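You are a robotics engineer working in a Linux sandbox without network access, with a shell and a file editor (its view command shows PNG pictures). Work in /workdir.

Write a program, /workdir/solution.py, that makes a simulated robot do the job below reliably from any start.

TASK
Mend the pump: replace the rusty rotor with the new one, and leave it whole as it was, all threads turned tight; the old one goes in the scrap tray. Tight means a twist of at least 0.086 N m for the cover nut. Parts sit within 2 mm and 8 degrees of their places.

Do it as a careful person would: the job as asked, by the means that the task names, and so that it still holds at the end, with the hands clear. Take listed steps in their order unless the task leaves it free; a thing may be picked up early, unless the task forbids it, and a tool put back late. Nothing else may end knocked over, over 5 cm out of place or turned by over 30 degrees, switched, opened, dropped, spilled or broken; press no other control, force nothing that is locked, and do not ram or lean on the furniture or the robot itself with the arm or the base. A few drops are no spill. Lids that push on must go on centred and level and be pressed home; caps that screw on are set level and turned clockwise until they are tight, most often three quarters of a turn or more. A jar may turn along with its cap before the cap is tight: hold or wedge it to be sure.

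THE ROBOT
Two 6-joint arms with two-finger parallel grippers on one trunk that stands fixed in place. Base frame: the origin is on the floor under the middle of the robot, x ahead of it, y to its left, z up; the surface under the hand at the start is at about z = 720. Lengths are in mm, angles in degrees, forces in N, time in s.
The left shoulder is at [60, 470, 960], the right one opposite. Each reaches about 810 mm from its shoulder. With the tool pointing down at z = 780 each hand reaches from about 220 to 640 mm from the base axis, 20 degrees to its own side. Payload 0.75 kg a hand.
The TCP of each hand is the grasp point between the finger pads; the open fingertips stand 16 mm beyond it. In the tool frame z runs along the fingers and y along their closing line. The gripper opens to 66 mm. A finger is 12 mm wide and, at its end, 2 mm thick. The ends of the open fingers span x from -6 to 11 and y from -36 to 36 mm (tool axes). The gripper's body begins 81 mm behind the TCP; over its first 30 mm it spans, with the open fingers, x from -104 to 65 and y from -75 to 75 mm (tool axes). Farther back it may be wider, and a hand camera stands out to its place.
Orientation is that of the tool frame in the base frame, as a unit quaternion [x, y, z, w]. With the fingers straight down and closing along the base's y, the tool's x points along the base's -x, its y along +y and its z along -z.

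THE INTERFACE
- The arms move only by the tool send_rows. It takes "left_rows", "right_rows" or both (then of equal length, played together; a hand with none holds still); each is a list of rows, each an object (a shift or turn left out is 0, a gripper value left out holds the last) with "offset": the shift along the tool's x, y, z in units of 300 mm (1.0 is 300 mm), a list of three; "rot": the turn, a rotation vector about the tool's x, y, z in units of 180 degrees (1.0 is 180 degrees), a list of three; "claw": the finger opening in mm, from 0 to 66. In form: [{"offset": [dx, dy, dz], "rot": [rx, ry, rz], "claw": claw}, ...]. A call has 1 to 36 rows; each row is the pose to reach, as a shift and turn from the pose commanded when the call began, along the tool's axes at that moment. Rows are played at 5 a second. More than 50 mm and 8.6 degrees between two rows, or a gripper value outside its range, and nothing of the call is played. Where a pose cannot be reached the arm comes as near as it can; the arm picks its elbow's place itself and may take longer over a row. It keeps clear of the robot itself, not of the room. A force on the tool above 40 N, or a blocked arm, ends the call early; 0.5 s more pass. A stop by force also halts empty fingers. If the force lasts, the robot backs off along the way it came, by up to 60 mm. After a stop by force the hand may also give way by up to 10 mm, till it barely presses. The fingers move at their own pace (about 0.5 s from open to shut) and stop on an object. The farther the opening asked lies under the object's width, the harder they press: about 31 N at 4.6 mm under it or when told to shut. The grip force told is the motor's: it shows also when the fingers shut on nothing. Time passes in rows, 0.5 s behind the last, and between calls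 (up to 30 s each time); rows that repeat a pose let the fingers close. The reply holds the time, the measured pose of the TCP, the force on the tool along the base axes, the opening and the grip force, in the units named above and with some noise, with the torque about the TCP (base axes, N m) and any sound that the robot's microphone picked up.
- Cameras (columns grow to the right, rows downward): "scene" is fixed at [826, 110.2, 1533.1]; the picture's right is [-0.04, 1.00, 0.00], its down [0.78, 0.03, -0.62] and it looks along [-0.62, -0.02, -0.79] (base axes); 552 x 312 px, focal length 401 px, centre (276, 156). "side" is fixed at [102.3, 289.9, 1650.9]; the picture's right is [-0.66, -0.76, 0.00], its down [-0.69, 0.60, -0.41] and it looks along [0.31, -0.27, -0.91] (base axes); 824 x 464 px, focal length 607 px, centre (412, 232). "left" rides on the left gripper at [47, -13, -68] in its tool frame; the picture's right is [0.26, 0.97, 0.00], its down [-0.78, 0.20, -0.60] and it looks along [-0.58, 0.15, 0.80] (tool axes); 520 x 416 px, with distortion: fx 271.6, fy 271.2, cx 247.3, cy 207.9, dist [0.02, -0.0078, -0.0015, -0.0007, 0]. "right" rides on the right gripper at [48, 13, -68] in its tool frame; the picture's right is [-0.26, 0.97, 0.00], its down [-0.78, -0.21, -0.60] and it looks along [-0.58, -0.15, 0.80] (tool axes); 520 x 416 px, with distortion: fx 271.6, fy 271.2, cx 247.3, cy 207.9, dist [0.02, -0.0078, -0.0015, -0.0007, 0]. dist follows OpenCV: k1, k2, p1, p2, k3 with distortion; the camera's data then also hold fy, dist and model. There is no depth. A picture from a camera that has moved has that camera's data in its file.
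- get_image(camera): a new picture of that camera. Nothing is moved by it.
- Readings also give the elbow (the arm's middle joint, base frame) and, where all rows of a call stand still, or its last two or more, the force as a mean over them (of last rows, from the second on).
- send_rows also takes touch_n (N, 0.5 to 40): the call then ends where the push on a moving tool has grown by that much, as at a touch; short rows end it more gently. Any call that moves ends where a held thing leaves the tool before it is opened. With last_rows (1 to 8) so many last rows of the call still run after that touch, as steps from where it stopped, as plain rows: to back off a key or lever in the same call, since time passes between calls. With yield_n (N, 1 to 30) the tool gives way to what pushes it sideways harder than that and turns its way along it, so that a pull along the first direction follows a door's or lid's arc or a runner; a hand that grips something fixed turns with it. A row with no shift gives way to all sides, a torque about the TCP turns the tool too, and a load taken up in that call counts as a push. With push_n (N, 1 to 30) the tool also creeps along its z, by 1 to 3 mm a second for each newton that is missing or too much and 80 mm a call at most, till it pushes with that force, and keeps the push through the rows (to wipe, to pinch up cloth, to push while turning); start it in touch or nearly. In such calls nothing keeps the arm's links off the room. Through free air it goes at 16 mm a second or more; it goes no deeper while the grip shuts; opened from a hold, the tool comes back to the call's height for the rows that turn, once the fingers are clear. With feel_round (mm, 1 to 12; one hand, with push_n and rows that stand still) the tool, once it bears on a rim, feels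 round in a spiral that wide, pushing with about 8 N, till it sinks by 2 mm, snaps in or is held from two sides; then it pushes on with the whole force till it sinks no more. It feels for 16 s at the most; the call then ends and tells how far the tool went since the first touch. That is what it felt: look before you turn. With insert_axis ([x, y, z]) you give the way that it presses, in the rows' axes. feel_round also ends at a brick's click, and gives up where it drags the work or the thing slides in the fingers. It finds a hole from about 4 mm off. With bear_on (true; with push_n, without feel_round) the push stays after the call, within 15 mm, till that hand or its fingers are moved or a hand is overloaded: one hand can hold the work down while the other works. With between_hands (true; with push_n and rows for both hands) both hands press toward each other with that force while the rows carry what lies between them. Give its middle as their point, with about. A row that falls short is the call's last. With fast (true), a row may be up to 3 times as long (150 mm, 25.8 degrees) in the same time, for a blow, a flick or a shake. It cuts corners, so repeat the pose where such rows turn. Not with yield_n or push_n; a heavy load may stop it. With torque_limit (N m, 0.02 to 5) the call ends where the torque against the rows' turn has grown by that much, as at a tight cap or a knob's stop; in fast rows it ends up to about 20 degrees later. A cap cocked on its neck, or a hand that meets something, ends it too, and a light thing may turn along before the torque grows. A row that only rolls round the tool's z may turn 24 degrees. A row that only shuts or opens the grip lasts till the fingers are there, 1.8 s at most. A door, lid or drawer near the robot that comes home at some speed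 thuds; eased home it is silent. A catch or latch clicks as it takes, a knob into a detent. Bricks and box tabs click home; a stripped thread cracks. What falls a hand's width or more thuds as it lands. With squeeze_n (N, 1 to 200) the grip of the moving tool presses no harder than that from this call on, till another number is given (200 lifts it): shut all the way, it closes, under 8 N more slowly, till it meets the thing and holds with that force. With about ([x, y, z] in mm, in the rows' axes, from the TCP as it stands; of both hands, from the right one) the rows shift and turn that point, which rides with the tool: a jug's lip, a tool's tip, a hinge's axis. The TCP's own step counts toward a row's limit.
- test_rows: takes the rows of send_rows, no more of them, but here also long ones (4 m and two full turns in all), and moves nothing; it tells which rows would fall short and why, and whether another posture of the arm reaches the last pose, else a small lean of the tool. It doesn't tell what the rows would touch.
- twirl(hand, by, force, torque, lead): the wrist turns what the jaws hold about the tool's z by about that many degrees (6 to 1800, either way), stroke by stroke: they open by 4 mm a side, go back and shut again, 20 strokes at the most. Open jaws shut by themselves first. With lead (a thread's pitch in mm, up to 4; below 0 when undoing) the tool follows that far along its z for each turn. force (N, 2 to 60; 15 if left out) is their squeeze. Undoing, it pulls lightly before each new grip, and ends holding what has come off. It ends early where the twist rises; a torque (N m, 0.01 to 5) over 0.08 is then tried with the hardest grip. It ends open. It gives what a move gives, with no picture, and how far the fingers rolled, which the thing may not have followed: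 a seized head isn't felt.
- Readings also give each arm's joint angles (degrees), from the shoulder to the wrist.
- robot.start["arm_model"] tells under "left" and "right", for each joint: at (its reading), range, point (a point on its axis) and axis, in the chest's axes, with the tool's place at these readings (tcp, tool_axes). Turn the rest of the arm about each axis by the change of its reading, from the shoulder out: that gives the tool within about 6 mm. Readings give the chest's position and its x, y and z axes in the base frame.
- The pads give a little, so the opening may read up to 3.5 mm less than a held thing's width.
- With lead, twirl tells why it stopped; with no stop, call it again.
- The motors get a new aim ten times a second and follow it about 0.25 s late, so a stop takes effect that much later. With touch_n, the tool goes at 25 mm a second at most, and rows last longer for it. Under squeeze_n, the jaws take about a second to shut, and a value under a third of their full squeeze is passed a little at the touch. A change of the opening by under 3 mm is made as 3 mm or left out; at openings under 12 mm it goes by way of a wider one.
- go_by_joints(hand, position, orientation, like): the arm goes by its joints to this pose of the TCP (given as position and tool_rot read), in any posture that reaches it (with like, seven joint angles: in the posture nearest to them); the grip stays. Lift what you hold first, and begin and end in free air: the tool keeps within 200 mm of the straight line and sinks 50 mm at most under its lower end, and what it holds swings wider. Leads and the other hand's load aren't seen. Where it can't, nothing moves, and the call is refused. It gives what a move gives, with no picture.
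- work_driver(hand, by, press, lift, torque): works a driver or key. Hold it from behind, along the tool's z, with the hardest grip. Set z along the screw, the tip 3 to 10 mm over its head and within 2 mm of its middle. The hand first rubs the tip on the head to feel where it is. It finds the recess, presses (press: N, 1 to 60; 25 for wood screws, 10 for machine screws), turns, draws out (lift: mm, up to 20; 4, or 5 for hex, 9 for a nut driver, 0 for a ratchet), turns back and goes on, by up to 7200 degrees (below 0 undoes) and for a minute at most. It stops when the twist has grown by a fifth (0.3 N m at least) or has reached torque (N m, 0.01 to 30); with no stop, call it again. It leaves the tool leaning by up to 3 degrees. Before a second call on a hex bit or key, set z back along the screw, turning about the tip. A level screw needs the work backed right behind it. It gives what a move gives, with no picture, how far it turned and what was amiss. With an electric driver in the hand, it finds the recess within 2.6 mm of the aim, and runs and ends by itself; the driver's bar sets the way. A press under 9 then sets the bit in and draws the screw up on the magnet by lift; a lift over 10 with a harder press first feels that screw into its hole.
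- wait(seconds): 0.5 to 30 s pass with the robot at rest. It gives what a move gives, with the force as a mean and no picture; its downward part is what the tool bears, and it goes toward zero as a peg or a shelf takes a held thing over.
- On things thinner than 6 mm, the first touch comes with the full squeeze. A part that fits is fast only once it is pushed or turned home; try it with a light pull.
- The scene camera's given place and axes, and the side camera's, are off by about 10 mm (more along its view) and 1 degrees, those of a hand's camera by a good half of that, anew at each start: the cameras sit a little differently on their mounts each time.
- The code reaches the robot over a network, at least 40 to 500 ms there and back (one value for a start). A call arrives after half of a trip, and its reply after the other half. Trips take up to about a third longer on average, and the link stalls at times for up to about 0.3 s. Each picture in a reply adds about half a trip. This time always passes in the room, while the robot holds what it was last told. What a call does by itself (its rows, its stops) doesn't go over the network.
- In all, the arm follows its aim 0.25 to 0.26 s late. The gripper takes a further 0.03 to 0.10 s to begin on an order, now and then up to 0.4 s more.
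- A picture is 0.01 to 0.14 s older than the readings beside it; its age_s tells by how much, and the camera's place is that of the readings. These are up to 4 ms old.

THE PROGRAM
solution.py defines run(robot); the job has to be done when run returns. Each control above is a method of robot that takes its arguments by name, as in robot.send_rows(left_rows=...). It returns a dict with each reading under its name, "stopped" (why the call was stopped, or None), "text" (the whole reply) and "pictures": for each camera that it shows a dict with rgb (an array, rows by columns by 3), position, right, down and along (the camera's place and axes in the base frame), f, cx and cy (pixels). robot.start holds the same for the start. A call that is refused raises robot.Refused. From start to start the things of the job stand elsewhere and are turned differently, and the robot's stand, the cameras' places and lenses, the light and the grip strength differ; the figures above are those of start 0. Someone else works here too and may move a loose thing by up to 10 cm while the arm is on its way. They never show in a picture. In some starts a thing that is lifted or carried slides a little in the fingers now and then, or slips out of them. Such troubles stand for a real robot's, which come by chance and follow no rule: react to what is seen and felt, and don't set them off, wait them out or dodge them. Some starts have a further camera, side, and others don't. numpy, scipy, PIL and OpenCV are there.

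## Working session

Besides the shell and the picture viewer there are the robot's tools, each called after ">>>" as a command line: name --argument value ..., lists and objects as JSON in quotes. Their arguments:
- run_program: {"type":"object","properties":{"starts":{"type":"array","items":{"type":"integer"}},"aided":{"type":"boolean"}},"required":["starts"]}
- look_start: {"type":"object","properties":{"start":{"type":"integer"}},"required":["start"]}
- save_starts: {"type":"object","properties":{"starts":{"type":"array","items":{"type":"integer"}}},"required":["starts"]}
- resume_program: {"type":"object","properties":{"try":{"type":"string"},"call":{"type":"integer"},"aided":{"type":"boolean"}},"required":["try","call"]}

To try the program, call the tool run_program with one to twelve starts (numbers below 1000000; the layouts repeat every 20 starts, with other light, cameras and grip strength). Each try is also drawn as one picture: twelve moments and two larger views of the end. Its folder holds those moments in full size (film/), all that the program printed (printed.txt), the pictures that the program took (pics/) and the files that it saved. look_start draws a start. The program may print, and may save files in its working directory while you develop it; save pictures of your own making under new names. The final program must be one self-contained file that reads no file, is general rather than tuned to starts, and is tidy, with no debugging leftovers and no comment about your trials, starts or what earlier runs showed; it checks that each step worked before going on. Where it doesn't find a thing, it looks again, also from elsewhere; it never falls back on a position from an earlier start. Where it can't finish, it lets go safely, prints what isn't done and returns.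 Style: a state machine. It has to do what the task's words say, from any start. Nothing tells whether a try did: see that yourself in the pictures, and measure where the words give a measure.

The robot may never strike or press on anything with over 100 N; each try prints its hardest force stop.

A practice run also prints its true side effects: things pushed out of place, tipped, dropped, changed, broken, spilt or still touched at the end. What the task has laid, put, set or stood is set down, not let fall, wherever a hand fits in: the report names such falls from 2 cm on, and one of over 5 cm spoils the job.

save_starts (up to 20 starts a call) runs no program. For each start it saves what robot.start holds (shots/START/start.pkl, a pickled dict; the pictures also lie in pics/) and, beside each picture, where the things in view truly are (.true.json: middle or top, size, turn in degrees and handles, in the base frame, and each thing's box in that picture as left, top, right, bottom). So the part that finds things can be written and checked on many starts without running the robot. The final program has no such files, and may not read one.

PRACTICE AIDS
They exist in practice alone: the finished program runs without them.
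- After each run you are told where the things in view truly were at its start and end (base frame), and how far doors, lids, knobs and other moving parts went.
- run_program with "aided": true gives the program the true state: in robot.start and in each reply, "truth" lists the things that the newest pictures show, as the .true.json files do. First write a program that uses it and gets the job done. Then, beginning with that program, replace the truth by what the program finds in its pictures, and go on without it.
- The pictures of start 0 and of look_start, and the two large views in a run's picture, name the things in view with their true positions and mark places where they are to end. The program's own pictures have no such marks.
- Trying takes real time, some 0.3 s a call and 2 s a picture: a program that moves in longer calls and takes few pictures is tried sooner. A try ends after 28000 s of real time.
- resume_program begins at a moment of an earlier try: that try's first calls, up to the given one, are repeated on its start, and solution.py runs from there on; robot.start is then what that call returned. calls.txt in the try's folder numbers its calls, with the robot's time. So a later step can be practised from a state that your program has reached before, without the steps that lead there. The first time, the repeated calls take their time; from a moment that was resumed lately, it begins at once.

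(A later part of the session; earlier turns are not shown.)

```bash
cd /workdir && sed -n 346,700p src/e_job.py
```

```text
        on_stud = [0.2, 0.2, 1.0, 0.1, 0.1, min(doubt, 5)]
        return self.sight(nut, [self.look(arm)], on_stud, (4, 3, 2, 2), guesses=guesses)

    def wound_up(self, arm, nut, way):
        """The grasp of a nut from which the wrist can turn it farthest: way 1 undoes, -1 tightens."""
        grasps = nut.hold.grasps[nut.hold.straight & arm.reaches(nut.pose @ nut.hold.grasps, 2)]
        if not len(grasps):
            raise Trouble("a nut is out of reach")
        return max(grasps, key=lambda grasp: arm.roll_left(way, nut.pose @ grasp))

    def grip_nut(self, nut, way):
        """Take a nut that is on its stud by its flats; gives the arm."""
        arm = self.room(nut).route(self.arms, nut, [(nut.pose, 0)], True)[0]
        self.travel(arm, raised(nut.pose @ self.wound_up(arm, nut, way), 28), nut.hold.opening + 6)
        if not self.sight_nut(arm, nut, 30):
            nut.lost, nut.seated = True, False
            raise Trouble("a nut isn't on its stud")
        for height, pace in ((14, 4), (0, 2)):
            grasp = self.wound_up(arm, nut, way)
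            arm.move(raised(nut.pose @ grasp, height), pace, nut.hold.width + 12)
            self.sight_nut(arm, nut, 3)
        self.grip(arm, nut, grasp)
        return arm

    def regrip(self, arm, nut, way):
        """Let go of a nut, wind the wrist back, and take it by its flats again."""
        arm.release()
        arm.relax()
        arm.jaws(nut.hold.width + 12)
        grasp = self.wound_up(arm, nut, way)
        arm.roll(way * (arm.roll_left(way) - arm.roll_left(way, nut.pose @ grasp)))
        self.sight_nut(arm, nut, 1.5)
        self.grip(arm, nut, grasp)

    def unscrew(self, arm, nut):
        """Turn the held nut up its stud until a light pull lifts it off."""
        for stroke in range(14):
            arm.relax(-0.6)
            arm.roll(min(arm.roll_left(1), 300))
            if (stroke >= 7 or nut.pose[2, 3] > COVER_TOP + 7.3) and arm.lift(8, 8):
                nut.seated = False
                self.sight_held(arm)
                return
            self.regrip(arm, nut, 1)
        raise Trouble("a nut doesn't come off")

    def screw_down(self, arm, nut):
        """Run the held nut down its stud until the twist reads tight."""
        idle = [0.0]
        for _ in range(14):
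            arm.relax(1.1 if (arm.tool @ arm.grip)[2, 3] > COVER_TOP + 5 else 0.3)
            while arm.roll_left(-1) > 30:
                pace = 5 if (arm.tool @ arm.grip)[2, 3] < COVER_TOP + 3.5 else 15
                if arm.roll(-min(arm.roll_left(-1) - 25, 34 * pace), pace, torque_limit=0.08):
                    idle.append(arm.twist)
                elif self.tighten(arm, TIGHT_TWIST + max(np.median(idle) - 0.03, 0)):
                    return
            self.regrip(arm, nut, -1)
        raise Trouble("a nut doesn't get tight")

    def tighten(self, arm, twist):
        """Turn on in small steps; tells whether the twist got this high."""
        twists = [0.0]
        arm.relax()
        for _ in range(7):
            arm.roll(-3, 3)
            twists.append(arm.twist)
            if np.mean(twists[-2:]) > twist:
                print(f"A nut is turned to {np.mean(twists[-2:]):.2f} N m.")
                return True
        return False


# ---------------------------------------------------------------- the state machine

SETBACKS_PER_STATE = 6


class Job(Mechanic):
    """Each state does its work and names the next one; a trouble leads to the state recover."""

    def __init__(self, robot):
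        super().__init__(robot)
        self.state = "survey"
        self.setbacks = Counter()
        self.trouble = None

    def run(self):
        while self.state:
            self.step()

    def step(self):
        try:
            self.state = getattr(self, self.state)()
        except Exception as trouble:
            print(f"Setback in {self.state}: {trouble}")
            self.trouble = str(trouble)
            self.setbacks[self.state] += 1
            self.state = "recover" if self.setbacks[self.state] <= SETBACKS_PER_STATE else "finish"

    def loose_parts(self):
        return [part for part in self.parts if not (part.lost or part.seated)]

    def strays(self):
        return [part for part in self.loose_parts() if part.on_pump() and not part.overturned()]

    def closed(self):
        """Whether the cover is back on; till then it may lie over a lost nut."""
        return self.new.seated and self.cover.seated

    def work_left(self):
        """The states that still have work to do, in their order."""
        opening = not self.new.seated
        needs = {"take_nut_off": opening and any(nut.seated for nut in self.nuts),
                 "take_cover_off": opening and self.cover.seated,
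                 "scrap_old_rotor": self.old.seated or self.old.dropped or not self.in_tray(self.old),
                 "fit_new_rotor": opening,
                 "put_cover_on": not self.closed(),
                 "put_nut_on": not all(nut.tight for nut in self.nuts)}
        return [state for state, needed in needs.items() if needed]

    def survey(self):
        """Find the pump, set both arms right by it, and look over the table."""
        self.table = TableMap()
        views = [View(picture) for picture in self.robot.start["pictures"].values()]
        if self.setbacks:
            for arm in self.arms:
                arm.set_bench(pose())
            arm = self.arms[self.setbacks["survey"] % 2]
            views = self.look_round(arm, [330, -30 * arm.sign * self.setbacks["survey"], 1030])
            self.park(arm)
            views += [View(self.robot.get_image(camera=name)["pictures"][name])
                      for name in ("scene", "side") if name in self.robot.start["pictures"]]
        bench, views = find_pump(views, 720), []
        for arm in self.arms:
            arm.set_bench(bench)
        for arm in self.arms:
            self.travel(arm, arm.within_reach(arm.upright([-15, -55 * arm.sign, 165])))
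            if not arm.sight_fingers():
                raise Trouble(f"the {arm.name} camera doesn't show the fingers")
            if not self.look(arm, 60).shows_pump:
                raise Trouble("the pump isn't where it seemed to be")
            for x, y, z, yaw in ((-10, 50, 150, 80), (-15, 50, 135, 0)):
                arm.move(arm.within_reach(arm.upright([x, -y * arm.sign, z], yaw * arm.sign)))
                views.append(self.look(arm, 15))
            views += self.look_round(arm, [-30, -150 * arm.sign, 200])
        self.table.update(views, self.scenery())
        for thing in (self.tray, self.new):
            thing.lost = not self.find(thing, views, upright=True)
        self.table.update(views, self.scenery())
        roll = Thing("kitchen roll", KITCHEN_ROLL, 360)  # as grey as the table, so the map misses it
        guesses = likely_poses(views, roll.solids, [pose()], TABLE[::2, ::2].reshape(-1, 3), 12, 1.8)
        if self.sight(roll, views, STANDING, FAR, guesses=guesses):
            self.obstacles = [Solid(circle(62), 0, 235).at(roll.pose)]
        return "check"

    def check(self):
        """See that the loose things are where they were, find those that aren't, and choose the next step."""
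        arm = self.working[-1]
        views = self.look_round(arm, [0, 0, 170])
        for thing in self.things:
            if not (thing.lost or thing.seated or thing is arm.held):
                thing.lost = self.is_gone(thing, views)
        for thing in self.things:
            if thing.lost and (self.closed() or not thing.hidden):
                views += self.seek(thing, views)
                if thing in self.parts and not thing.lost:
                    self.note_seated(thing)
        self.table.update(views, self.scenery())
        missing = [thing for thing in self.things if thing.lost and (thing not in self.nuts or self.closed())]
        if missing:
            self.trouble = f"the {missing[0].name} is nowhere to be seen"
        if arm.held or self.strays():
            return "clear_away"
        if missing:
            return "finish"
        if self.hemmed_in:
            return "push_clear"
        if any(part.overturned() for part in self.loose_parts()):
            return "turn_over"
        return (self.work_left() + ["finish"])[0]

    def take_nut_off(self):
        nut = next(nut for nut in self.nuts if nut.seated)
        kept = self.room(self.cover).route(self.arms, self.cover, self.spots_for(self.cover), False)[2]
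        arm = self.grip_nut(nut, 1)
        self.unscrew(arm, nut)
        self.set_down(arm, self.easiest(arm, self.spots_for(nut, [COVER[0].at(kept)])))
        return "check"

    def take_cover_off(self):
        arm, grasp, goal = self.arrange(self.cover, self.spots_for(self.cover))
        self.take(arm, self.cover, grasp)
        self.set_down(arm, goal)
        return "check"

    def scrap_old_rotor(self):
        """Set the rusty rotor down in the tray; one that has fallen in is picked up once more if it can be."""
        self.old.dropped = False
        arm, grasp, goal = self.arrange(self.old, self.tray_spots())
        self.take(arm, self.old, grasp)
        self.set_down(arm, goal)
        return "check"

    def fit_new_rotor(self):
        arm, grasp, goal = self.arrange(self.new, [(turned(self.new.seat, yaw), 0) for yaw in range(0, 360, 90)], True)
        self.travel(arm, raised(goal @ grasp, 40), 66)
        view = self.look(arm)
        ring = max((fit_pose([view], RING, pose([0, ECCENTRICITY, BODY_TOP], turn_z(yaw)), [0.4, 0.4, 0.3, 0.3, 0.3, 6])
                    for yaw in range(-36, 36, 9)), key=lambda fit: fit.score)
        goal = turned(goal, 1.25 * wrap(yaw_of(ring.pose), 72))
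        self.take(arm, self.new, grasp)
        self.insert(arm, goal, 14, 2.5, 2.5)
        self.leave_seated(arm, goal)
        return "check"

    def put_cover_on(self):
        arm, grasp, goal = self.arrange(self.cover, [(self.cover.seat, 0)], True)
        self.travel(arm, raised(goal @ grasp, 45), 66)
        self.look(arm)
        self.take(arm, self.cover, grasp)
        self.insert(arm, goal, 38, 2.5, 1.0)
        self.leave_seated(arm, goal)
        return "check"

    def put_nut_on(self):
        nut = next(nut for nut in self.nuts if not nut.tight)
        if nut.seated:
            arm = self.grip_nut(nut, -1)
        else:
            starts = [turned(raised(nut.seat, 7.5), yaw) for yaw in range(PINCH_TURN, 360, 60)]
            arm, grasp, _ = self.arrange(nut, [(start, 0) for start in starts], True)
            self.take(arm, nut, grasp)
            goal = max(starts, key=lambda start: arm.reaches(start @ grasp, 6) * arm.roll_left(-1, start @ grasp))
            self.insert(arm, goal, 4.5, 2.2, 0)
        self.screw_down(arm, nut)
        self.let_go(arm)
        if not self.sight_nut(arm, nut, 30):
            raise Trouble("a nut isn't on its stud")
        if nut.pose[2, 3] > COVER_TOP + 3.5:
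            self.unscrew(self.grip_nut(nut, 1), nut)
            raise Trouble("a nut jams on its stud")
        nut.tight = True
        return "check"

    def clear_away(self):
        """Set down a part that is left in the hand, or has fallen onto the pump."""
        arm = self.working[-1]
        part = arm.held or self.strays()[0]
        spots = [(spot, cost + 3 + tilt_of(spot) / 10) for spot, cost in self.room(part).free_spots(part, part.rests)]
        if part is self.old and not self.tray.lost:
            spots += self.tray_spots()
        if not arm.held:
            arm, grasp, _ = self.arrange(part, spots)
            self.take(arm, part, grasp)
        self.set_down(arm, self.easiest(arm, spots))
        return "check"

    def push_clear(self):
        """Push a part that no hand can grasp where it lies out into the open."""
        part, self.hemmed_in = self.hemmed_in, None
        arm, first, last = self.room(part).push(self.arms, part)
        self.travel(arm, raised(first, 65), 0)
        self.look(arm)
        arm.move(first, 3)
        arm.settle(first, 1.5)
        part.lost = True
        arm.move(last, 2)
        arm.move(raised(last, 65), 5)
        return "check"

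    def turn_over(self):
        """Tip an overturned nut or cover past its balance, low over the table, and draw the hand away."""
        part = next(part for part in self.loose_parts() if part.overturned())
        if part is self.cover:
            rests = [part.lying(tilt, roll) for tilt in (70, 75) for roll in (90, 270)]
        else:
            rolls = round(heading(part.pose[2, :2] * [-1, 1]), -1) + np.array([0, 60, 120])
            rests = [raised(part.lying(tilt, roll), 6) for tilt in (20, 35, 50, 100) for roll in rolls]
        spots = [(spot, cost + tilt_of(spot) / 6) for spot, cost in self.room(part).free_spots(part, rests)]
        arm, grasp, _ = self.arrange(part, spots)
        self.take(arm, part, grasp)
        back = pose([0, 0, -1.5 * part.radius])
        tool = self.easiest(arm, spots, back) @ inverse(arm.grip)
        self.travel(arm, raised(tool, 25))
        arm.lower(raised(tool, -10), across=3)
        arm.relax()
        arm.release().lost = True
        arm.jaws(part.hold.opening)
        arm.move(raised(arm.tool @ back, 8), 3)
        arm.move(raised(arm.tool, 40), 5)
        return "check"

    def recover(self):
        """Get the hand free of the work, with the part that it holds unless that is fast."""
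        if self.table.bare is None:
            return "survey"
        for arm in self.working:
            if arm.held and (arm.held.seated or not arm.lift(45, 28)):
                self.let_go(arm)
            if not arm.held:
                arm.jaws(max(arm.opening, 26))
                arm.move(arm.within_reach(raised(arm.tool, max(130 - arm.tool[2, 3], 5))), 8)
        return "check"

    def finish(self):
        """Leave the hands empty and clear, and tell what isn't done."""
        for arm in list(self.working):
            with suppress(Exception):
                if arm.held:
                    arm.lower(raised(arm.tool, -arm.tool[2, 3]), 6, 3)
                    self.let_go(arm)
            with suppress(Exception):
                self.park(arm)
        if self.work_left():
            print(f"Stopped, as {self.trouble}. Not done:", ", ".join(self.work_left()).replace("_", " "))
        else:
            print("The pump is mended.")
        return None


def run(robot):
    Job(robot).run()
```

```bash
cd /workdir && cat dev.py build.py ed.py off.py t52.py t53.py ev.sh lg.sh
```

```text
# ================= development wrapper =================
import pickle as _pk, base64 as _b64, time as _time, traceback as _tb, re as _re
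np.set_printoptions(precision=2, suppress=True, linewidth=220)
class _D: quiet = False; n = 0; f = None; views = []; t = 0; truth = None; depth = 0; fits = []; known = {}
def log(*a):
    print(f"[{_D.n} {_D.t:.0f}s]" + " " * _D.depth, *[fmt(x) for x in a], file=_D.f, flush=True)
def fmt(x):
    if isinstance(x, np.ndarray) and x.shape == (4, 4):
        z = x[:3, 2] * (1 if x[2, 2] > 0 else -1)
        return f"<{x[0,3]:.1f} {x[1,3]:.1f} {x[2,3]:.1f} yaw {yaw_of(x) if x[2,2]>0 else wrap(yaw_of(x)+180):.0f} lean {np.degrees(np.arcsin(z[0])):.1f} {np.degrees(np.arcsin(z[1])):.1f}{'' if x[2,2]>0 else ' v'}>"
    if isinstance(x, np.ndarray) and x.ndim > 1: return f"array{x.shape}"
    if isinstance(x, (float, np.floating)): return f"{x:.2f}"
    if isinstance(x, (list, tuple)): return "[" + " ".join(fmt(y) for y in x[:6]) + "]" if not (x and isinstance(x[0], Solid)) else "solids"
    if isinstance(x, View): return f"view{getattr(x,'n','')}"
    if hasattr(x, "name"): return x.name
    if isinstance(x, Fit): return f"Fit({x.hits} {x.score:.2f})"
    return str(x) if isinstance(x, (str, np.ndarray, int, bool, np.bool_, dict, type(None))) else type(x).__name__
class _Proxy:
    def __init__(s, robot): s.r = robot; s.start = robot.start; s.Refused = robot.Refused
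    def __getattr__(s, name):
        f = getattr(s.r, name)
        def call(**k):
            try: r = f(**k)
            except s.Refused as e: log("REFUSED", name, str(e)); raise
            _D.n += 1; _D.t = r.get("t", _D.t)
            if name == "get_image":
                r["pictures"][k["camera"]]["n"] = _D.n
                if r.get("truth"):
                    _D.truth = r["truth"]; o = _D.origin; _D.known.update({t['name']: t for t in r['truth']})
                    line = "; ".join(f"{t['name']} {np.array(t['centre'])-o} y{t['yaw']} t{t['tilt']}" for t in r["truth"] if t["name"] in ("rotor", "rusty rotor", "pump cover", "cover nut") or "ring" in t["name"] or "outer" in t["name"])
                    new = [p for p in line.split("; ") if p not in getattr(_D, "last", "")]
                    if new: log("   TRUTH", "; ".join(new))
                    _D.last = line
            else:
                h = k.get("hand") or ("left" if "left_rows" in k else "right")
                ex = [l for l in r["text"].split("\n") if not l.startswith(("t:", "left_", "right_", "chest", "left joints", "right joints", "stops so far"))]
                if h + "_position" in r: log("   .", name, h, {a: b for a, b in k.items() if not a.endswith("rows") and a not in ("hand", "position", "orientation", "like")} or "", str(r[h + "_position"]), "F", str(r[h + "_contact_force"]), "T", str(r[h + "_torque"]), "w", r[h + "_width"], r[h + "_grasp_force"])
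                if ex: log("   SAYS", " | ".join(ex))
            return r
        return call
def _trace(owner, name, extra=None):
    f = getattr(owner, name) if owner else globals()[name]
    def g(*a, **k):
        _D.depth += 1
        try: r = f(*a, **k)
        except Trouble as e: _D.depth -= 1; log(name, *a, "TROUBLE", str(e)); raise
        except Exception as e: _D.depth -= 1; log(name, "CRASH", _tb.format_exc()); raise
        _D.depth -= 1
        log(name, *a, *[f"{p}={fmt(q)}" for p, q in k.items()], "->", r if not isinstance(r, str) or len(r) < 60 else "", *(extra(*a) if extra else [])); return r
    g.__name__ = name
    if owner: setattr(owner, name, g)
    else: globals()[name] = g
_vi = View.__init__
def _view_init(s, picture):
    _vi(s, picture); s.n = picture.get("n", 0); s.rec = dict(n=s.n, pic={k: v for k, v in picture.items() if k != "rgb"}, png=cv2.imencode(".png", picture["rgb"])[1], d=s.__dict__); _D.views.append(s.rec)
    for old in _D.views[:-12]: _pack(old)
def _pack(rec):
    if "d" in rec:
        d = rec.pop("d"); rec.update({k: d[k] for k in ("camera", "tool", "lens", "opening") if k in d}); rec["free"] = np.packbits(d["maps"]["free"] > 0.5)
View.__init__ = _view_init
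_fi = Fit.__init__
def _fit_init(s, shots, prior, cov, reaches, guess=None):
    _fi(s, shots, prior, cov, reaches, guess)
    if len(prior) > 6: log("   fit", [v for v, _, _ in shots], s.hits, s.score, "" if len(prior) < 15 or len(shots) > 1 else difference(shots[0][2](s.values) @ pose([0, 0, 95]), shots[0][2](prior) @ pose([0, 0, 95])))
    if not _D.quiet: _draw(s)
def _draw(s):
    for view, camera_of, X, px, nn in s.matches: view.rec.setdefault("fits", []).append((view.project(X, camera_of(s.values)).astype(np.float32), px.astype(np.float32), s.score))
Fit.__init__ = _fit_init
for _n in ("move", "correct", "settle", "lower", "relax", "roll", "lift", "wiggle"):
    if hasattr(Arm, _n): _trace(Arm, _n, lambda s, *a: ["at", s.tool, "press", s.pressing()])
_pl = Arm._play
_D.moves = []
def _play(s, changes, opening=None, **o):
    before = s.joints.copy(); r = _pl(s, changes, opening, **o)
    _D.moves.append(dict(n=_D.n, arm=s.name, before=before, q=s.joints.copy(), cmd=s._backward(s.command), known=s.command_known, J=s._slopes(s.joints), F=s.reply[s.name + "_contact_force"], T=s.reply[s.name + "_torque"], held=s.held.name if s.held else None, w=s.opening, rows=len(changes)))
    return r
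Arm._play = _play
_fp = fit_pose
def fit_pose(views, solids, place, *a, **k):
    f = _fp(views, solids, place, *a, **k)
    if not _D.quiet: log("   posefit", views, f.hits, f.score, f.pose, f.values)
    return f
for _n in [n for n in list(globals()) if n.startswith("find_")]: _trace(None, _n)
for _c in (Mechanic, Job):
  for _n, _f in list(vars(_c).items()):
    if callable(_f) and not _n.startswith("_") and _n not in ("run", "step", "scenery", "room", "look", "check_grip", "wound_up", "in_tray", "strays", "work_left", "spots_for", "tray_spots", "best_fit", "guesses", "loose_parts", "closed"): _trace(_c, _n)
_trace(Room, "route"); _trace(Room, "push")
_bf = Mechanic.best_fit
def _best_fit(s, thing, views, guesses, *a, **k):
    _D.quiet = True; f = _bf(s, thing, views, guesses, *a, **k); _D.quiet = False
    if len(views) < 2 or f.score > 0.5: _draw(f)
    if len(views) < 2 or f.score > 0.5 or len(a) < 2: log("   posefit", views[-1:], f.hits, f.score, f.pose, thing.name, f.values)
    return f
Mechanic.best_fit = _best_fit
_tu = TableMap.update
def _update(s, views, solids):
    _tu(s, views, solids); f = s.votes[0] / (s.votes[1] + 1e-30); t = tops_of(solids)
    cv2.imwrite(f"map_{_D.n:04d}.png", np.dstack([np.minimum(t * 2.5 + 60 * (t > 0), 255), 200 * s.bare * (t == 0), 200 * f * ~s.bare + 40 * (s.votes[1] > 0)]).astype(np.uint8)[::-1, ::-1])
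TableMap.update = _update
class _Pk(_pk.Pickler):
    def persistent_id(s, o):
        if isinstance(o, _Proxy): return ("robot",)
        if isinstance(o, type) and o.__name__ in globals() and globals()[o.__name__] is o and o is not Rotation: return ("class", o.__name__)
        if isinstance(o, View): return ("view", {k: v for k, v in o.__dict__.items() if k not in ("maps", "rec")}, o.rec["pic"], o.rec["png"], np.packbits(o.maps["free"] > 0.5))
class _Up(_pk.Unpickler):
    def persistent_load(s, i):
        if i[0] == "robot": return _D.robot
        if i[0] == "class": return globals()[i[1]]
        v = View(dict(i[2], rgb=cv2.imdecode(i[3], 1))); v.__dict__.update(i[1]); v.maps["free"] = np.unpackbits(i[4]).reshape(v.maps["free"].shape).astype(np.float32); return v
def checkpoint(job, label):
    log("=== STATE", label)
    with open(f"state_{_D.n}.pkl", "wb") as f: _Pk(f).dump((job, _D.origin))
if hasattr(Job, "step"):
    _step = Job.step
    def _step2(s):
        checkpoint(s, fmt(s.state)); return _step(s)
    Job.step = _step2
def run(robot):
    import io
    _D.f = open("log.txt", "w"); _D.robot = proxy = _Proxy(robot); t0 = _time.time(); c0 = _time.process_time()
    _D.origin = next((np.array(t["centre"]) - [0, 0, 66] for t in robot.start.get("truth") or [] if t["name"] == "pump cover"), np.zeros(3))
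    _D.known.update({t['name']: t for t in robot.start.get('truth') or []})
    try:
        if _RESUME:
            _D.n = _RESUME[0]; job, _D.origin = _Up(io.BytesIO(_b64.b64decode(_RESUME[1]))).load()
            job.__dict__.setdefault('hemmed_in', None); job.__dict__.setdefault('obstacles', [Solid(circle(62,(252,201)), 0, 235)]); job.tray.__dict__.update({k: v for k, v in Thing('scrap tray', TRAY, 180, bulk=TRAY_BULK).__dict__.items() if k not in ('pose', 'lost')})
            fresh = make_parts(); fresh = [*fresh[1:], *fresh[0]]
            for a, b in zip(job.parts, fresh): a.__dict__.update({k: v for k, v in b.__dict__.items() if k not in ("pose", "lost", "seated", "tight") or k not in a.__dict__})
        else: job = Job(proxy)
        if "experiment" in globals(): experiment(job, proxy)
        else: job.run()
    except Exception: log("CRASH", _tb.format_exc()); print(_tb.format_exc()[-150:])
    finally:
        log("END real", _time.time() - t0, "cpu", _time.process_time() - c0)
        for rec in _D.views: _pack(rec)
        _pk.dump(_D.views, open("views.pkl", "wb")); _pk.dump(_D.moves, open("moves.pkl", "wb"))
import sys,glob,base64,argparse
a=argparse.ArgumentParser(); a.add_argument('--final',action='store_true'); a.add_argument('--resume',nargs=2); a.add_argument('--exp'); a=a.parse_args()
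s=''.join(open(f).read() for f in sorted(glob.glob('src/*.py')))
open('sol.py','w').write(s)
if not a.final:
    s+='\n_RESUME='+(repr((int(a.resume[1]),base64.b64encode(open(f'runs/{a.resume[0]}/state_{a.resume[1]}.pkl','rb').read()))) if a.resume else 'None')+'\n'+open('dev.py').read()
    if a.exp: s+=open(a.exp).read()
open('solution.py','w').write(s); exec(compile(s,'solution.py','exec'),{'__name__':'x'})
def sub(f,*pairs):
    s=open(f).read()
    for a,b in pairs:
        assert s.count(a)==1,(f,a,s.count(a))
        s=s.replace(a,b)
    open(f,'w').write(s)
def put(f,name,new):
    """replace the def/class of that name (any indent) by new text"""
    import re
    s=open(f).read(); m=list(re.finditer(r'^( *)(def|class) '+name+r'\b',s,re.M)); assert len(m)==1,(name,len(m)); m=m[0]
    e=re.compile(r'\n+(?= {0,%d}\S)'%len(m[1])).search(s,m.end()); end=e.start() if e else len(s.rstrip())
    open(f,'w').write(s[:m.start()]+new.strip('\n')+s[end:] if new else s[:m.start()]+s[e.end() if e else len(s):])
"""offline access to checkpoints: from off import *; job=state(RUN,N)"""
import io,os
exec(open('solution.py').read())
class _R:
    start={}; Refused=RuntimeError
_D.f=open('/tmp/off.log','w'); _D.robot=_Proxy(_R())
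def state(run,n):
    job,_D.origin=_Up(open(f'runs/{run}/state_{n}.pkl','rb')).load()
    job.__dict__.setdefault('obstacles', [Solid(circle(62,(252,201)), 0, 235)]); fresh=make_parts(); fresh=[*fresh[1:],*fresh[0]]
    for a,b in zip(job.parts,fresh): a.__dict__.update({k:v for k,v in b.__dict__.items() if k not in("pose","lost","seated","tight")})
    job.tray.__dict__.update({k:v for k,v in Thing("scrap tray",TRAY,180,bulk=TRAY_BULK).__dict__.items() if k not in("pose","lost")}); _tu(job.table,[],job.scenery()); return job
import pickle
def _draw(s): pass
def recs(run): return {r['n']:r for r in pickle.load(open(f'runs/{run}/views.pkl','rb'))}
def load(r):
    v=View(dict(r['pic'],rgb=cv2.imdecode(r['png'],1))); v.n=r['n']; _D.views.clear()
    for k in('camera','tool','lens'):
        if k in r: setattr(v,k,r[k])
    v.maps['free']=np.unpackbits(r['free']).reshape(v.maps['free'].shape).astype(np.float32); return v
import sys,glob,time,pickle
exec(open('off.py').read())
def test(run):
    job=state(run,45); R=recs(run); out=run
    for arm,ns in zip(job.arms,((11,13,15,17,19,21,23),(33,35,37,39,41,43,45))):
        M=pickle.load(open(f'runs/{run}/moves.pkl','rb'))
        solids=job.scenery(); shots=[]
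        for n in ns:
            q=[m for m in M if m['n']<n and m['arm']==arm.name][-1]['q']
            shots.append((load(R[n]),solids,lambda v,q=q: pose(v[6:9])@arm.base@arm._forward(q+v[:6])@arm._lens(v)))
        first=spread([4, 0.7, 1, 3, 3, 4], [30, 30, 10], [8] * 3, [0.7] * 3)
        fs=[]
        for n in (ns[0]-5,ns[0]-3,ns[0]-1):
            w=[m for m in M if m['n']<n and m['arm']==arm.name][-1]['w']
            fs.append((load(R[n]),fingers(w,colour='dark'),arm._lens))
        f0=Fit(fs,np.zeros(15),first,(6,3,2,2),arm.calibration)
        t=time.time()
        def sc(v): 
            f=Fit(shots,v,np.eye(15)*1e-10,(2,)); return f.hits,round(f.score,2)
        j=Fit(shots,f0.values,f0.covariance,(8,5,3,2,2),arm.calibration)
        leads=[Fit([s],f0.values,f0.covariance,FAR,arm.calibration) for s in shots]
        js=[Fit(shots,f0.values,f0.covariance,(8,5,3,2,2),l.values) for l in leads if l.hits>50]
        b=max(js,key=lambda f:f.hits)
        d=difference(shots[2][2](b.values)@pose([0,0,95]),shots[2][2](arm.calibration)@pose([0,0,95]))
        out+=f' | {arm.name[0]} now {sc(arm.calibration)[0]} joint {j.hits} leads {[f.hits for f in js]} {b.score:.2f} d {norm(d[:3]):.1f} {norm(d[3:]):.1f} {time.time()-t:.0f}s'
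    print(out,flush=True)
for r in sys.argv[1:]: test(r)
import sys,glob,re
exec(open('off.py').read())
P=re.compile(r'\[(\d+) \d+s\] +posefit \[view\d+\] (\d+) ([\d.]+) <(\S+) (\S+) (\S+) yaw (\S+) lean (\S+) (\S+)> (cover|new rotor|rusty rotor)')
def mk(m):
    x,y,z,yaw,a,b=map(float,m.groups()[3:9]); return pose([x,y,z],turn([-b,a,0])@turn_z(yaw))
TN={'cover':'pump cover','new rotor':'rotor','rusty rotor':'rusty rotor'}
for run in sys.argv[1:]:
    L=open(f'runs/{run}/log.txt').read().split('\n'); R=recs(run); truth={}; last=None; st=0; job=None
    for l in L:
        if '=== STATE' in l: st=int(l[1:].split()[0]); job=None
        if 'TRUTH' in l:
            for p in l.split('TRUTH ')[1].split('; '):
                m=re.match(r'(.*) \[(.*)\] y(\S+) t(\S+)',p); truth[m[1]]=(np.array(m[2].split(),float),float(m[3]),float(m[4]))
        m=P.match(l)
        if m: last=m
        kind='held' if ' sight_held ' in l else 'seat' if ' leave_seated ' in l else None
        if kind and last and int(last[1])==int(l[1:].split()[0]):
            job=job or state(run,st); part=next(p for p in job.parts if p.name==last[10]); v=load(R[int(last[1])]); g=mk(last); t=truth[TN[part.name]]
            if tilt_of(g)>20: continue
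            part.seated=False; part.pose=g
            err=lambda f: round(wrap(yaw_of(f.pose)-t[1]-90,part.period))
            if kind=='held':
                fs=[_bf(job,part,[v],[turned(g,y)],IN_HAND,FAR,v.tool[:3,:3]) for y in (0,-8,8,-16,16,-25,25)]
                b=max(fs,key=lambda f:f.score)
                print('H',run,last[1],part.name.replace(' ','_'),f'{fs[0].score:.2f} {err(fs[0])} {b.score:.2f} {err(b)}',flush=True)
            else:
                g=turned(part.seat,round(yaw_of(g)/90)*90)
                f=_bf(job,part,[v],[g],[0.5,0.5,1,1.5,1.5,4],FAR[1:])
                print('S',run,last[1],part.name.replace(' ','_'),f'{f.score:.2f} xy {norm(f.pose[:2,3]):.1f} dz {f.pose[2,3]-g[2,3]:.1f} tilt {tilt_of(f.pose):.1f} yaw {wrap(yaw_of(f.pose),90):.1f} truth tilt {t[2]} yaw {wrap(t[1],90)}',flush=True)
#!/bin/bash
# ev.sh RUN...: states and troubles
for r in "$@"; do echo "## $r: $(grep -E '=== STATE' runs/$r/log.txt | sed -E 's/^\[([0-9]+) .*STATE (.*)/\1:\2/' | grep -v check | tr '\n' ' ') $(tail -1 runs/$r/log.txt)"; grep -E "TROUBLE|REFUSED|CRASH| seek | find |SAYS.*(reach|body|force|block)" runs/$r/log.txt | awk '!/TROUBLE/ || $1!=p {print} /TROUBLE/{p=$1}' | sed -E -e 's/  +/ /g' -e 's/\[view[^]]*\]//g' | cut -c1-${W:-190}; done
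#!/bin/bash
# lg.sh RUN [from] [to] [extra grep -v pattern]: compact log
awk -v a=${2:-0} -v b=${3:-99999} '{n=substr($1,2)+0} /^\[/{p=(n>=a&&n<=b)} p' runs/$1/log.txt | grep -v -E "${4:-XXXX}" | sed -E -e 's/ lean -?0.0 -?0.0//g' -e 's/  +/ /g' -e 's/\[ /[/g' -e 's/send_rows //' -e 's/-> (None|True) //' -e 's/ Job//' | cut -c1-${W:-200}
```

```bash
cd /workdir && mkdir -p bak/v6 && cp src/*.py bak/v6/ && for r in 031_start112 031_start113 031_start115; do echo $r; grep -E "posefit.* nut " runs/$r/log.txt | sed -n '1p;2p;$p' | cut -c1-150; grep -E "TRUTH" runs/$r/log.txt | grep "cover nut" | sed -n '1p;$p' | cut -c1-300; done; cat lint.py; cat tt.py
```

```text
031_start112
[57 117s]        posefit [view57] 136 0.67 <-0.0 48.1 62.3 yaw -28 lean 0.0 -0.0> nut [-0.04 -0.01  0.29  0.    0.   -8.09]
[59 120s]        posefit [view59] 138 0.67 <-0.1 48.1 62.6 yaw -29 lean -0.0 -0.0> nut [-0.05  0.02  0.27  0.01 -0.   -1.02]
[819 1551s]       posefit [view819] 134 0.64 <-0.1 -48.2 61.6 yaw 118 lean -0.0 -0.0> nut [-0.14 -0.12 -0.92  0.   -0.    1.51]
[6 14s]     TRUTH rotor [126. -61.  31.] y145.0 t0; pump cover [ 0.  0. 66.] y-90.0 t0; cover nut [ 0. 48. 68.] y-90.0 t0; cover nut [  0. -48.  68.] y-90.0 t0; rusty rotor [ 0.  0. 61.] y-90.0 t0
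[819 1551s]      TRUTH cover nut [  0. -48.  68.] y-2.0 t0
031_start113
[57 123s]        posefit [view57] 156 0.73 <0.1 48.2 63.0 yaw 29 lean 0.0 0.0> nut [ 0.14  0.09 -1.54 -0.    0.01  9.08]
[59 127s]        posefit [view59] 144 0.67 <0.0 48.1 62.5 yaw 30 lean -0.0 -0.0> nut [ 0.03 -0.02 -0.48  0.   -0.    0.54]
[683 1305s]       posefit [view683] 145 0.67 <0.3 -48.3 63.1 yaw 118 lean 0.0 -0.0> nut [ 0.26 -0.18 -1.44  0.    0.01 -0.17]
[6 15s]     TRUTH rotor [-71. -75.  31.] y-77.0 t0; pump cover [ 0.  0. 66.] y-90.0 t0; cover nut [ 0. 48. 68.] y-90.0 t0; cover nut [  0. -48.  68.] y-90.0 t0; rusty rotor [ 0.  0. 61.] y-90.0 t0
[683 1305s]      TRUTH cover nut [  0. -48.  68.] y60.0 t0
031_start115
[57 116s]        posefit [view57] 142 0.69 <-0.0 48.1 62.5 yaw -29 lean 0.0 0.0> nut [-0.04 -0.    0.47 -0.    0.    1.43]
[59 118s]        posefit [view59] 141 0.66 <0.1 48.1 63.0 yaw -28 lean 0.0 -0.0> nut [ 0.11 -0.01 -1.95  0.    0.    0.12]
[694 1218s]       posefit [view694] 137 0.63 <-0.2 -48.4 62.6 yaw 179 lean -0.0 -0.0> nut [-0.19 -0.29 -2.14  0.01 -0.   -5.51]
[6 14s]     TRUTH rotor [   7. -159.   31.] y12.0 t0; pump cover [ 0.  0. 66.] y-90.0 t0; cover nut [ 0. 48. 68.] y-90.0 t0; cover nut [  0. -48.  68.] y-90.0 t0; rusty rotor [ 0.  0. 61.] y-90.0 t0
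[694 1218s]      TRUTH cover nut [  0. -48.  68.] y116.0 t0
import ast,sys,builtins,re,numpy as np,cv2,collections,copy,functools
from scipy.spatial.transform import Rotation
s=open('sol.py').read(); t=ast.parse(s)
stored={n.attr for n in ast.walk(t) if isinstance(n,ast.Attribute) and isinstance(n.ctx,ast.Store)}
defs={n.name for n in ast.walk(t) if isinstance(n,(ast.FunctionDef,ast.ClassDef))}
names={n.id for n in ast.walk(t) if isinstance(n,ast.Name) and isinstance(n.ctx,ast.Store)}
clsattr={x.id for c in ast.walk(t) if isinstance(c,ast.ClassDef) for a in c.body if isinstance(a,ast.Assign) for x in a.targets}
known=set()
for o in (np,np.ndarray,np.linalg,np.random,np.random.Generator,cv2,Rotation,list,dict,str,copy,functools): known|=set(dir(o))
loaded=collections.Counter(n.attr for n in ast.walk(t) if isinstance(n,ast.Attribute) and isinstance(n.ctx,ast.Load))
print('unknown attrs',[a for a in loaded if a not in stored|defs|clsattr|known])
used=collections.Counter(n.id for n in ast.walk(t) if isinstance(n,ast.Name) and isinstance(n.ctx,ast.Load))
strs={n.value for n in ast.walk(t) if isinstance(n,ast.Constant) and isinstance(n.value,str)}
print('unused defs',[d for d in defs|names if d not in used and d not in loaded and d not in strs and not d.startswith('_')])
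print('unused attrs',[a for a in stored if a not in loaded])
import symtable
top=symtable.symtable(s,'s','exec'); G={x.get_name() for x in top.get_symbols() if x.is_assigned() or x.is_imported() or x.is_namespace()}|set(dir(builtins))
def walk(tb):
    for x in tb.get_symbols():
        if x.is_global() and x.get_name() not in G: print('undefined',tb.get_name(),x.get_name())
    for c in tb.get_children(): walk(c)
walk(top)
for f in ast.walk(t):
    if isinstance(f,ast.FunctionDef):
        L={n.id for n in ast.walk(f) if isinstance(n,ast.Name) and isinstance(n.ctx,ast.Load)}
        S={n.id for n in ast.walk(f) if isinstance(n,ast.Name) and isinstance(n.ctx,ast.Store)}|{a.arg for a in f.args.args+f.args.kwonlyargs}
        u=[x for x in S-L if x not in('_','self')]
        if u: print('unused in',f.name,u)
print('long',[(i+1,len(l)) for i,l in enumerate(s.split('\n')) if len(l)>120])
"""tt.py RUN... : per nut, torque readings at the end of tightening; slides in the grip; wiggles"""
import sys,re
for run in sys.argv[1:]:
    L=open(f'runs/{run}/log.txt').read().split('\n'); out=[]; cur=None; ws=0; tot=0
    for i,l in enumerate(L):
        m=re.search(r'T \[\S+ \S+ (\S+)\] w (\S+) (\S+)',l)
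        if m: last=f"{float(m[1])*100:.0f}"+(f"(w{float(m[2]):.1f})" if float(m[2])>12.7 else ''); g=m[3]
        if 'torque grew' in l: cur=(cur or [])+['STOP'+l.split()[0][1:]+':'+last]
        if cur is not None and re.search(r'roll \w+ -\d(\.\d+)? ',l): cur.append(last)
        m=re.search(r' roll \w+ -(\S+) .*torque_limit',l)
        if m: tot+=float(m[1])
        if ' wiggle ' in l: ws+=1
        if ' insert ' in l:
            z=next(re.search(r'<\S+ \S+ (\S+)',k)[1] for k in L[i::-1] if 'posefit' in k); out.append(f'ins:{ws}@{z}'); ws=0; tot=0
        if ' screw_down ' in l:
            y=next((re.search(r'cover nut \[.*?\] y(\S+)',k)[1] for k in L[i:] if 'TRUTH' in k and 'cover nut' in k),'?')
            z=next((re.search(r'<\S+ \S+ (\S+)',k)[1] for k in L[i:] if 'posefit' in k),'?')
            out.append(' '.join(cur or [])+f' g{g} ~{tot:.0f} z{z} y{y} |'); cur=None
        if ' sight_held ' in l and 'posefit' in L[i-2]:
            v=[float(x) for x in re.search(r'\[([^\[]*)\]$',L[i-2])[1].split()]; sc=float(L[i-2].split('] ')[2].split()[1])
            if max(map(abs,v[:3]))>1.6 or max(map(abs,v[3:]))>2.5 or 'False' in L[i-1]: out.append(f"[slide {l.split()[0][1:]} {L[i-1].split('Job ')[1].split(' [')[0]} {sc} {[round(x,1) for x in v]}]")
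    print(run,*out)
```

```bash
cd /workdir && ls bak/v6 && for f in src/*.py; do cmp $f bak/v6/$(basename $f); done; W=170 ./lg.sh 031_start120 330 420 "   \. |fit \[view" | grep -n -E "STATE|insert|leave_seated|let_go|TRUTH|sight_held|relax|posefit" | head -60
```

```text
a_geom.py
b_vision.py
c_arm.py
d_plan.py
e_job.py
1:[330 573s] TRUTH outer rotor ring [0. 3. 47.] y-89.0 t0
13:[336 580s] === STATE fit_new_rotor
36:[350 608s] TRUTH rotor [98. -87. 50.] y-99.0 t0
38:[350 608s] sight_held right -> view350
44:[354 615s] TRUTH rotor [-1. -1. 91.] y-89.0 t1
46:[354 615s] sight_held right -> view354
48:[356 618s] TRUTH rotor [-1. -2. 78.] y-89.0 t0
50:[356 618s] sight_held right -> view356
64:[368 632s] TRUTH outer rotor ring [0. 3. 47.] y-88.0 t0; rotor [0. 0. 61.] y-87.0 t0
66:[368 632s] sight_held right -> view368
67:[368 632s] insert right <0.0 0.0 30.0 yaw 1> 14 2.50 2.50 -> None
68:[369 634s] relax right at <-0.5 3.2 85.3 yaw 62 lean -5.6 -9.4 v> press -1.25
70:[371 638s] let_go right -> None
71:[372 638s] TRUTH outer rotor ring [0. 3. 48.] y-86.0 t3; rotor [-1. 2. 63.] y-79.0 t4
74:[372 638s] leave_seated right <0.0 0.0 30.0 yaw 1> TROUBLE the new rotor doesn't sit right
76:[372 638s] === STATE recover
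79:[374 642s] === STATE check
103:[391 679s] === STATE put_cover_on
128:[407 716s] TRUTH pump cover [-95. -131. 28.] y-45.0 t0
130:[407 716s] sight_held left -> view407
135:[410 723s] TRUTH pump cover [0. 1. 120.] y-90.0 t0
137:[410 723s] sight_held left -> view410
139:[412 725s] TRUTH pump cover [0. 1. 109.] y-90.0 t0
141:[412 725s] sight_held left -> view412
147:[416 730s] TRUTH outer rotor ring [0. 3. 48.] y-86.0 t2; rotor [-1. 2. 63.] y-78.0 t4; pump cover [0. 1. 105.] y-90.0 t0
149:[416 730s] sight_held left -> view416
154:[420 737s] TRUTH outer rotor ring [0. 3. 48.] y-85.0 t2; rotor [-1. 2. 62.] y-78.0 t5; pump cover [0. 0. 105.] y-90.0 t1
156:[420 737s] sight_held left -> view420
```

```bash
cd /workdir && W=190 ./lg.sh 031_start120 356 392 "XXX" | grep -v "posefit \[view3[7-9][3-9]" | cut -c1-190 | head -90
```

```text
[356 618s] TRUTH rotor [-1. -2. 78.] y-89.0 t0
[356 618s] fit [view356] 115 0.93 [0.32 0.18 0.35 0.05 -0.11 0.01]
[356 618s] posefit [view356] 93 0.67 <-1.3 -1.8 46.7 yaw 1 lean 0.3 0.0> new rotor [-0.12 -0.1 -0.18 0.02 -0.37 0.35]
[356 618s] sight new rotor [view356] [0.70 0.30 2.50 0.50 4 1.50] [12 8 5 3 2 2] array(3, 3) [<-1.5 -1.8 46.5 yaw 1 lean 0.4 0.4> <-1.5 -1.8 39.5 yaw 1 lean 0.4 0.4> <-1.5 -1.8 32.5 yaw 1 le
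[356 618s] sight_held right -> view356
[357 620s] . right [372.7, 70.8, 819.3] F [-0.1, 1.4, 1.0] T [-0.14, 0.12, 0.02] w 12.90 32.90
[357 620s] correct right <0.4 1.4 99.3 yaw 61 lean -5.5 -9.1 v> at <1.7 1.9 97.0 yaw 61 lean -5.8 -9.4 v> press -0.52
[358 621s] . right [371.0, 69.0, 818.0] F [7.1, 12.3, -2.7] T [-0.16, 0.03, 0.0] w 12.90 33.10
[358 621s] correct right <0.4 1.4 99.3 yaw 61 lean -5.5 -9.1 v> at <0.1 0.1 95.8 yaw 61 lean -5.7 -8.9 v> press -2.70
[359 622s] . right [370.9, 70.3, 821.8] F [1.2, 4.4, -3.4] T [-0.04, 0.0, 0.02] w 12.90 33.00
[359 622s] correct right <0.4 1.4 99.3 yaw 61 lean -5.5 -9.1 v> at <-0.1 1.3 99.6 yaw 61 lean -5.6 -9.1 v> press -2.81
[360 623s] . right [371.3, 71.2, 822.2] F [6.3, 11.7, -2.8] T [-0.14, 0.05, 0.03] w 12.90 33.50
[360 623s] correct right <0.4 1.4 99.3 yaw 61 lean -5.5 -9.1 v> at <0.3 2.2 99.9 yaw 61 lean -5.7 -9.4 v> press -2.50
[361 625s] . right [371.5, 70.5, 821.3] F [6.3, 10.9, -2.4] T [-0.11, 0.02, 0.02] w 12.90 33.60
[361 625s] correct right <0.4 1.4 99.3 yaw 61 lean -5.5 -9.1 v> at <0.5 1.5 99.0 yaw 61 lean -5.6 -9.4 v> press -2.41
[361 625s] settle right <0.4 1.4 99.3 yaw 61 lean -5.5 -9.1 v> 0.50 2 at <0.5 1.5 99.0 yaw 61 lean -5.6 -9.4 v> press -2.41
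[362 626s] . right [371.5, 71.3, 819.1] F [-0.4, -2.9, 0.3] T [-0.14, 0.12, 0.0] w 12.90 33.00
[362 626s] correct right <0.4 1.4 96.0 yaw 61 lean -5.5 -9.1 v> 0.00 at <0.5 2.3 96.8 yaw 61 lean -5.5 -9.2 v> press -0.35
[363 627s] . right [371.3, 70.5, 813.1] F [3.6, 5.8, -0.1] T [-0.05, 0.05, -0.02] w 12.90 33.10
[363 627s] correct right <0.4 1.4 95.3 yaw 61 lean -5.5 -9.1 v> 0.00 at <0.3 1.5 90.8 yaw 61 lean -5.5 -9.2 v> press -0.30
[364 628s] . right [371.6, 70.9, 808.6] F [-6.4, -9.7, -0.9] T [0.11, -0.07, 0.0] w 12.90 32.70
[364 628s] correct right <0.4 1.4 87.8 yaw 61 lean -5.5 -9.1 v> 0.00 at <0.5 1.8 86.4 yaw 61 lean -5.5 -9.1 v> press -0.40
[365 630s] . right [371.5, 70.7, 807.6] F [-1.8, -2.8, 5.4] T [-0.13, 0.26, -0.02] w 12.90 32.90
[365 630s] correct right <0.4 1.4 83.4 yaw 61 lean -5.5 -9.1 v> 0.00 at <0.5 1.6 85.3 yaw 62 lean -5.4 -9.0 v> press 0.10
[366 631s] . right [372.0, 71.4, 807.4] F [0.2, 0.4, 9.9] T [-0.25, 0.23, 0.01] w 12.90 33.00
[366 631s] correct right <0.4 1.4 82.3 yaw 61 lean -5.5 -9.1 v> 0.00 at <0.9 2.3 85.2 yaw 62 lean -5.6 -9.2 v> press 0.30
[367 632s] . right [372.0, 71.3, 807.3] F [2.5, 4.4, 10.8] T [-0.04, 0.19, 0.04] w 12.90 33.50
[367 632s] correct right <0.4 1.4 83.7 yaw 61 lean -5.5 -9.1 v> 0.25 at <0.9 2.2 85.1 yaw 61 lean -5.5 -9.2 v> press 0.58
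[367 632s] lower right <0.4 1.4 78.8 yaw 61 lean -5.5 -9.1 v> at <0.9 2.2 85.1 yaw 61 lean -5.5 -9.2 v> press 0.58
[368 632s] TRUTH outer rotor ring [0. 3. 47.] y-88.0 t0; rotor [0. 0. 61.] y-87.0 t0
[368 632s] fit [view368] 97 0.91 [-0.06 -0.23 0.16 -0.02 -0.01 -0.01]
[368 632s] posefit [view368] 82 0.74 <0.5 0.7 30.5 yaw 2 lean -1.2 -1.6> new rotor [0.28 0.03 1.94 0.06 -1.87 -1.28]
[368 632s] sight new rotor [view368] [0.70 0.30 2.50 0.50 4 1.50] [12 8 5 3 2 2] array(3, 3) [<0.4 0.6 32.5 yaw 1 lean -0.0 -0.1> <0.4 0.6 25.5 yaw 1 lean -0.0 -0.1> <0.4 0.6 18.5 yaw 1 lean
[368 632s] sight_held right -> view368
[368 632s] insert right <0.0 0.0 30.0 yaw 1> 14 2.50 2.50 -> None
[369 634s] . right [370.7, 72.5, 807.4] F [1.0, 0.9, 2.1] T [-0.1, -0.31, 0.21] w 12.90 32.80
[369 634s] relax right at <-0.5 3.2 85.3 yaw 62 lean -5.6 -9.4 v> press -1.25
[370 636s] . right [371.9, 72.5, 811.3] F [-4.3, -5.9, -0.5] T [0.17, -0.12, 0.03] w 27.40 0.00
[371 638s] . right [371.9, 72.3, 848.2] F [-1.0, -0.9, -2.7] T [0.13, -0.11, 0.0] w 27.40 0.10
[371 638s] move right <0.8 3.3 124.2 yaw 62 lean -5.6 -9.3 v> 4 at <1.2 3.4 126.1 yaw 62 lean -5.8 -9.5 v> press -2.39
[371 638s] let_go right -> None
[372 638s] TRUTH outer rotor ring [0. 3. 48.] y-86.0 t3; rotor [-1. 2. 63.] y-79.0 t4
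[372 638s] fit [view372] 130 0.90 [-0.19 -0.08 0.25 0.02 0.02 0.02]
[372 638s] posefit [view372] 53 0.32 <0.1 -0.3 30.3 yaw 1> new rotor [0.1 -0.26 0.33 0.01 0.03 0.1 ]
[372 638s] sight new rotor [view372] [0.40 0.40 1.00 0.20 0.20 1.00] -> False
[372 638s] note_seated new rotor -> None
[372 638s] leave_seated right <0.0 0.0 30.0 yaw 1> TROUBLE the new rotor doesn't sit right
[372 638s] fit_new_rotor TROUBLE the new rotor doesn't sit right
[372 638s] === STATE recover
[373 640s] . right [371.8, 72.5, 849.7] F [-0.2, -0.8, -2.4] T [0.1, -0.08, -0.02] w 27.40 0.10
[374 642s] . right [372.9, 73.9, 859.0] F [1.3, 1.7, -2.0] T [0.06, -0.06, -0.03] w 27.40 0.10
[374 642s] move right <0.9 3.6 132.9 yaw 62 lean -5.8 -9.5 v> 8 at <2.0 5.0 137.2 yaw 62 lean -6.2 -10.0 v> press -2.45
[374 642s] recover -> check
[374 642s] === STATE check
[375 644s] . right [372.3, 74.0, 862.3] F [2.1, 6.5, -1.8] T [-0.07, -0.01, 0.0] w 27.40 0.10
[375 644s] roll right 94.51 at <1.5 5.1 140.4 yaw 156 lean -6.1 -10.2 v> press -2.04
[376 646s] . right [351.8, 34.6, 895.8] F [-0.6, -1.0, -1.3] T [0.16, -0.05, 0.03] w 65.90 0.10
[376 646s] move right <-19.7 -34.8 170.0 yaw -164 v> 20 66 at <-18.1 -34.3 173.9 yaw -164 lean -0.2 -0.1 v> press -2.86
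[376 646s] travel right <-19.7 -34.8 170.0 yaw -164 v> 66 -> None
[377 646s] fit [view377] 174 0.96 [-0.4 -0.31 -0.01 -0.17 0.14 -0.04]
[378 648s] . right [351.6, 35.8, 901.3] F [-2.2, -3.5, -2.3] T [0.13, -0.04, -0.02] w 65.90 0.20
[378 648s] roll right -90 at <-18.7 -33.4 179.4 yaw 106 lean -0.5 -0.6 v> press -2.12
[379 648s] fit [view379] 236 0.90 [-0.2 -0.12 0.05 -0. 0.06 0.02]
[380 651s] . right [351.0, 35.3, 895.4] F [7.0, 10.6, 0.1] T [-0.13, 0.09, 0.03] w 65.90 0.10
[380 651s] roll right -90 at <-19.5 -34.1 173.5 yaw 16 lean -0.2 -0.4 v> press -2.13
[381 651s] fit [view381] 212 0.91 [0.12 0.04 0.16 0.04 0.02 -0.03]
[382 653s] . right [351.1, 35.4, 896.9] F [7.9, 11.4, 1.6] T [-0.14, 0.07, 0.01] w 65.90 0.00
[382 653s] roll right -90 at <-19.3 -33.9 175.2 yaw -74 lean -0.2 -0.5 v> press -2.06
[383 653s] fit [view383] 135 0.92 [0.36 -0.12 -0.1 -0.05 -0.13 0.02]
[383 653s] look_round right [0 0 170] -> [view377 view379 view381 view383]
[383 653s] is_gone scrap tray [view377 view379 view381 view383] -> False
[383 653s] is_gone cover [view377 view379 view381 view383] -> False
[383 653s] is_gone rusty rotor [view377 view379 view381 view383] -> False
[383 653s] is_gone nut [view377 view379 view381 view383] -> False
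[383 653s] is_gone nut [view377 view379 view381 view383] -> False
[383 653s] find new rotor [view377 view379 view381 view383] -> True
[384 672s] . right [350.2, 35.0, 885.9] F [1.7, 3.0, 1.3] T [-0.17, 0.06, -0.02] w 65.90 0.10
[384 672s] move right <-20.0 -34.8 165.0 yaw -74 v> 20 66 at <-19.9 -34.5 164.0 yaw -74 lean 0.0 0.1 v> press -0.42
[384 672s] travel right <-20.0 -34.8 165.0 yaw -74 v> 66 -> None
[385 672s] fit [view385] 131 0.92 [-0.02 0.1 -0.26 -0.02 -0.02 0.03]
[386 674s] . right [349.4, 34.1, 882.4] F [-1.2, -3.8, 0.4] T [-0.04, 0.06, 0.0] w 65.90 0.00
[386 674s] roll right 90 at <-20.7 -35.3 160.3 yaw 16 lean 0.3 0.5 v> press -0.62
[387 674s] fit [view387] 208 0.93 [-0.15 0.2 0.35 0.09 0.08 0.01]
[388 677s] . right [348.9, 33.2, 878.2] F [0.1, -0.6, 0.9] T [-0.04, 0.04, -0.02] w 65.90 0.00
[388 677s] roll right 90 at <-21.3 -36.1 156.5 yaw 106 lean 0.5 0.7 v> press -0.65
[389 677s] fit [view389] 232 0.90 [0.38 -0.41 -0.16 -0.08 -0.07 0. ]
[390 679s] . right [349.1, 34.1, 878.5] F [1.1, 3.6, 0.9] T [-0.07, 0.01, 0.01] w 65.90 0.00
[390 679s] roll right 90 at <-20.8 -35.6 156.6 yaw -164 lean 0.4 0.6 v> press -0.68
[391 679s] fit [view391] 161 0.94 [-0.21 0.02 0.06 -0.05 0.09 -0.02]
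[391 679s] look_round right [-0.32 -0. 165. ] -> [view385 view387 view389 view391]
```

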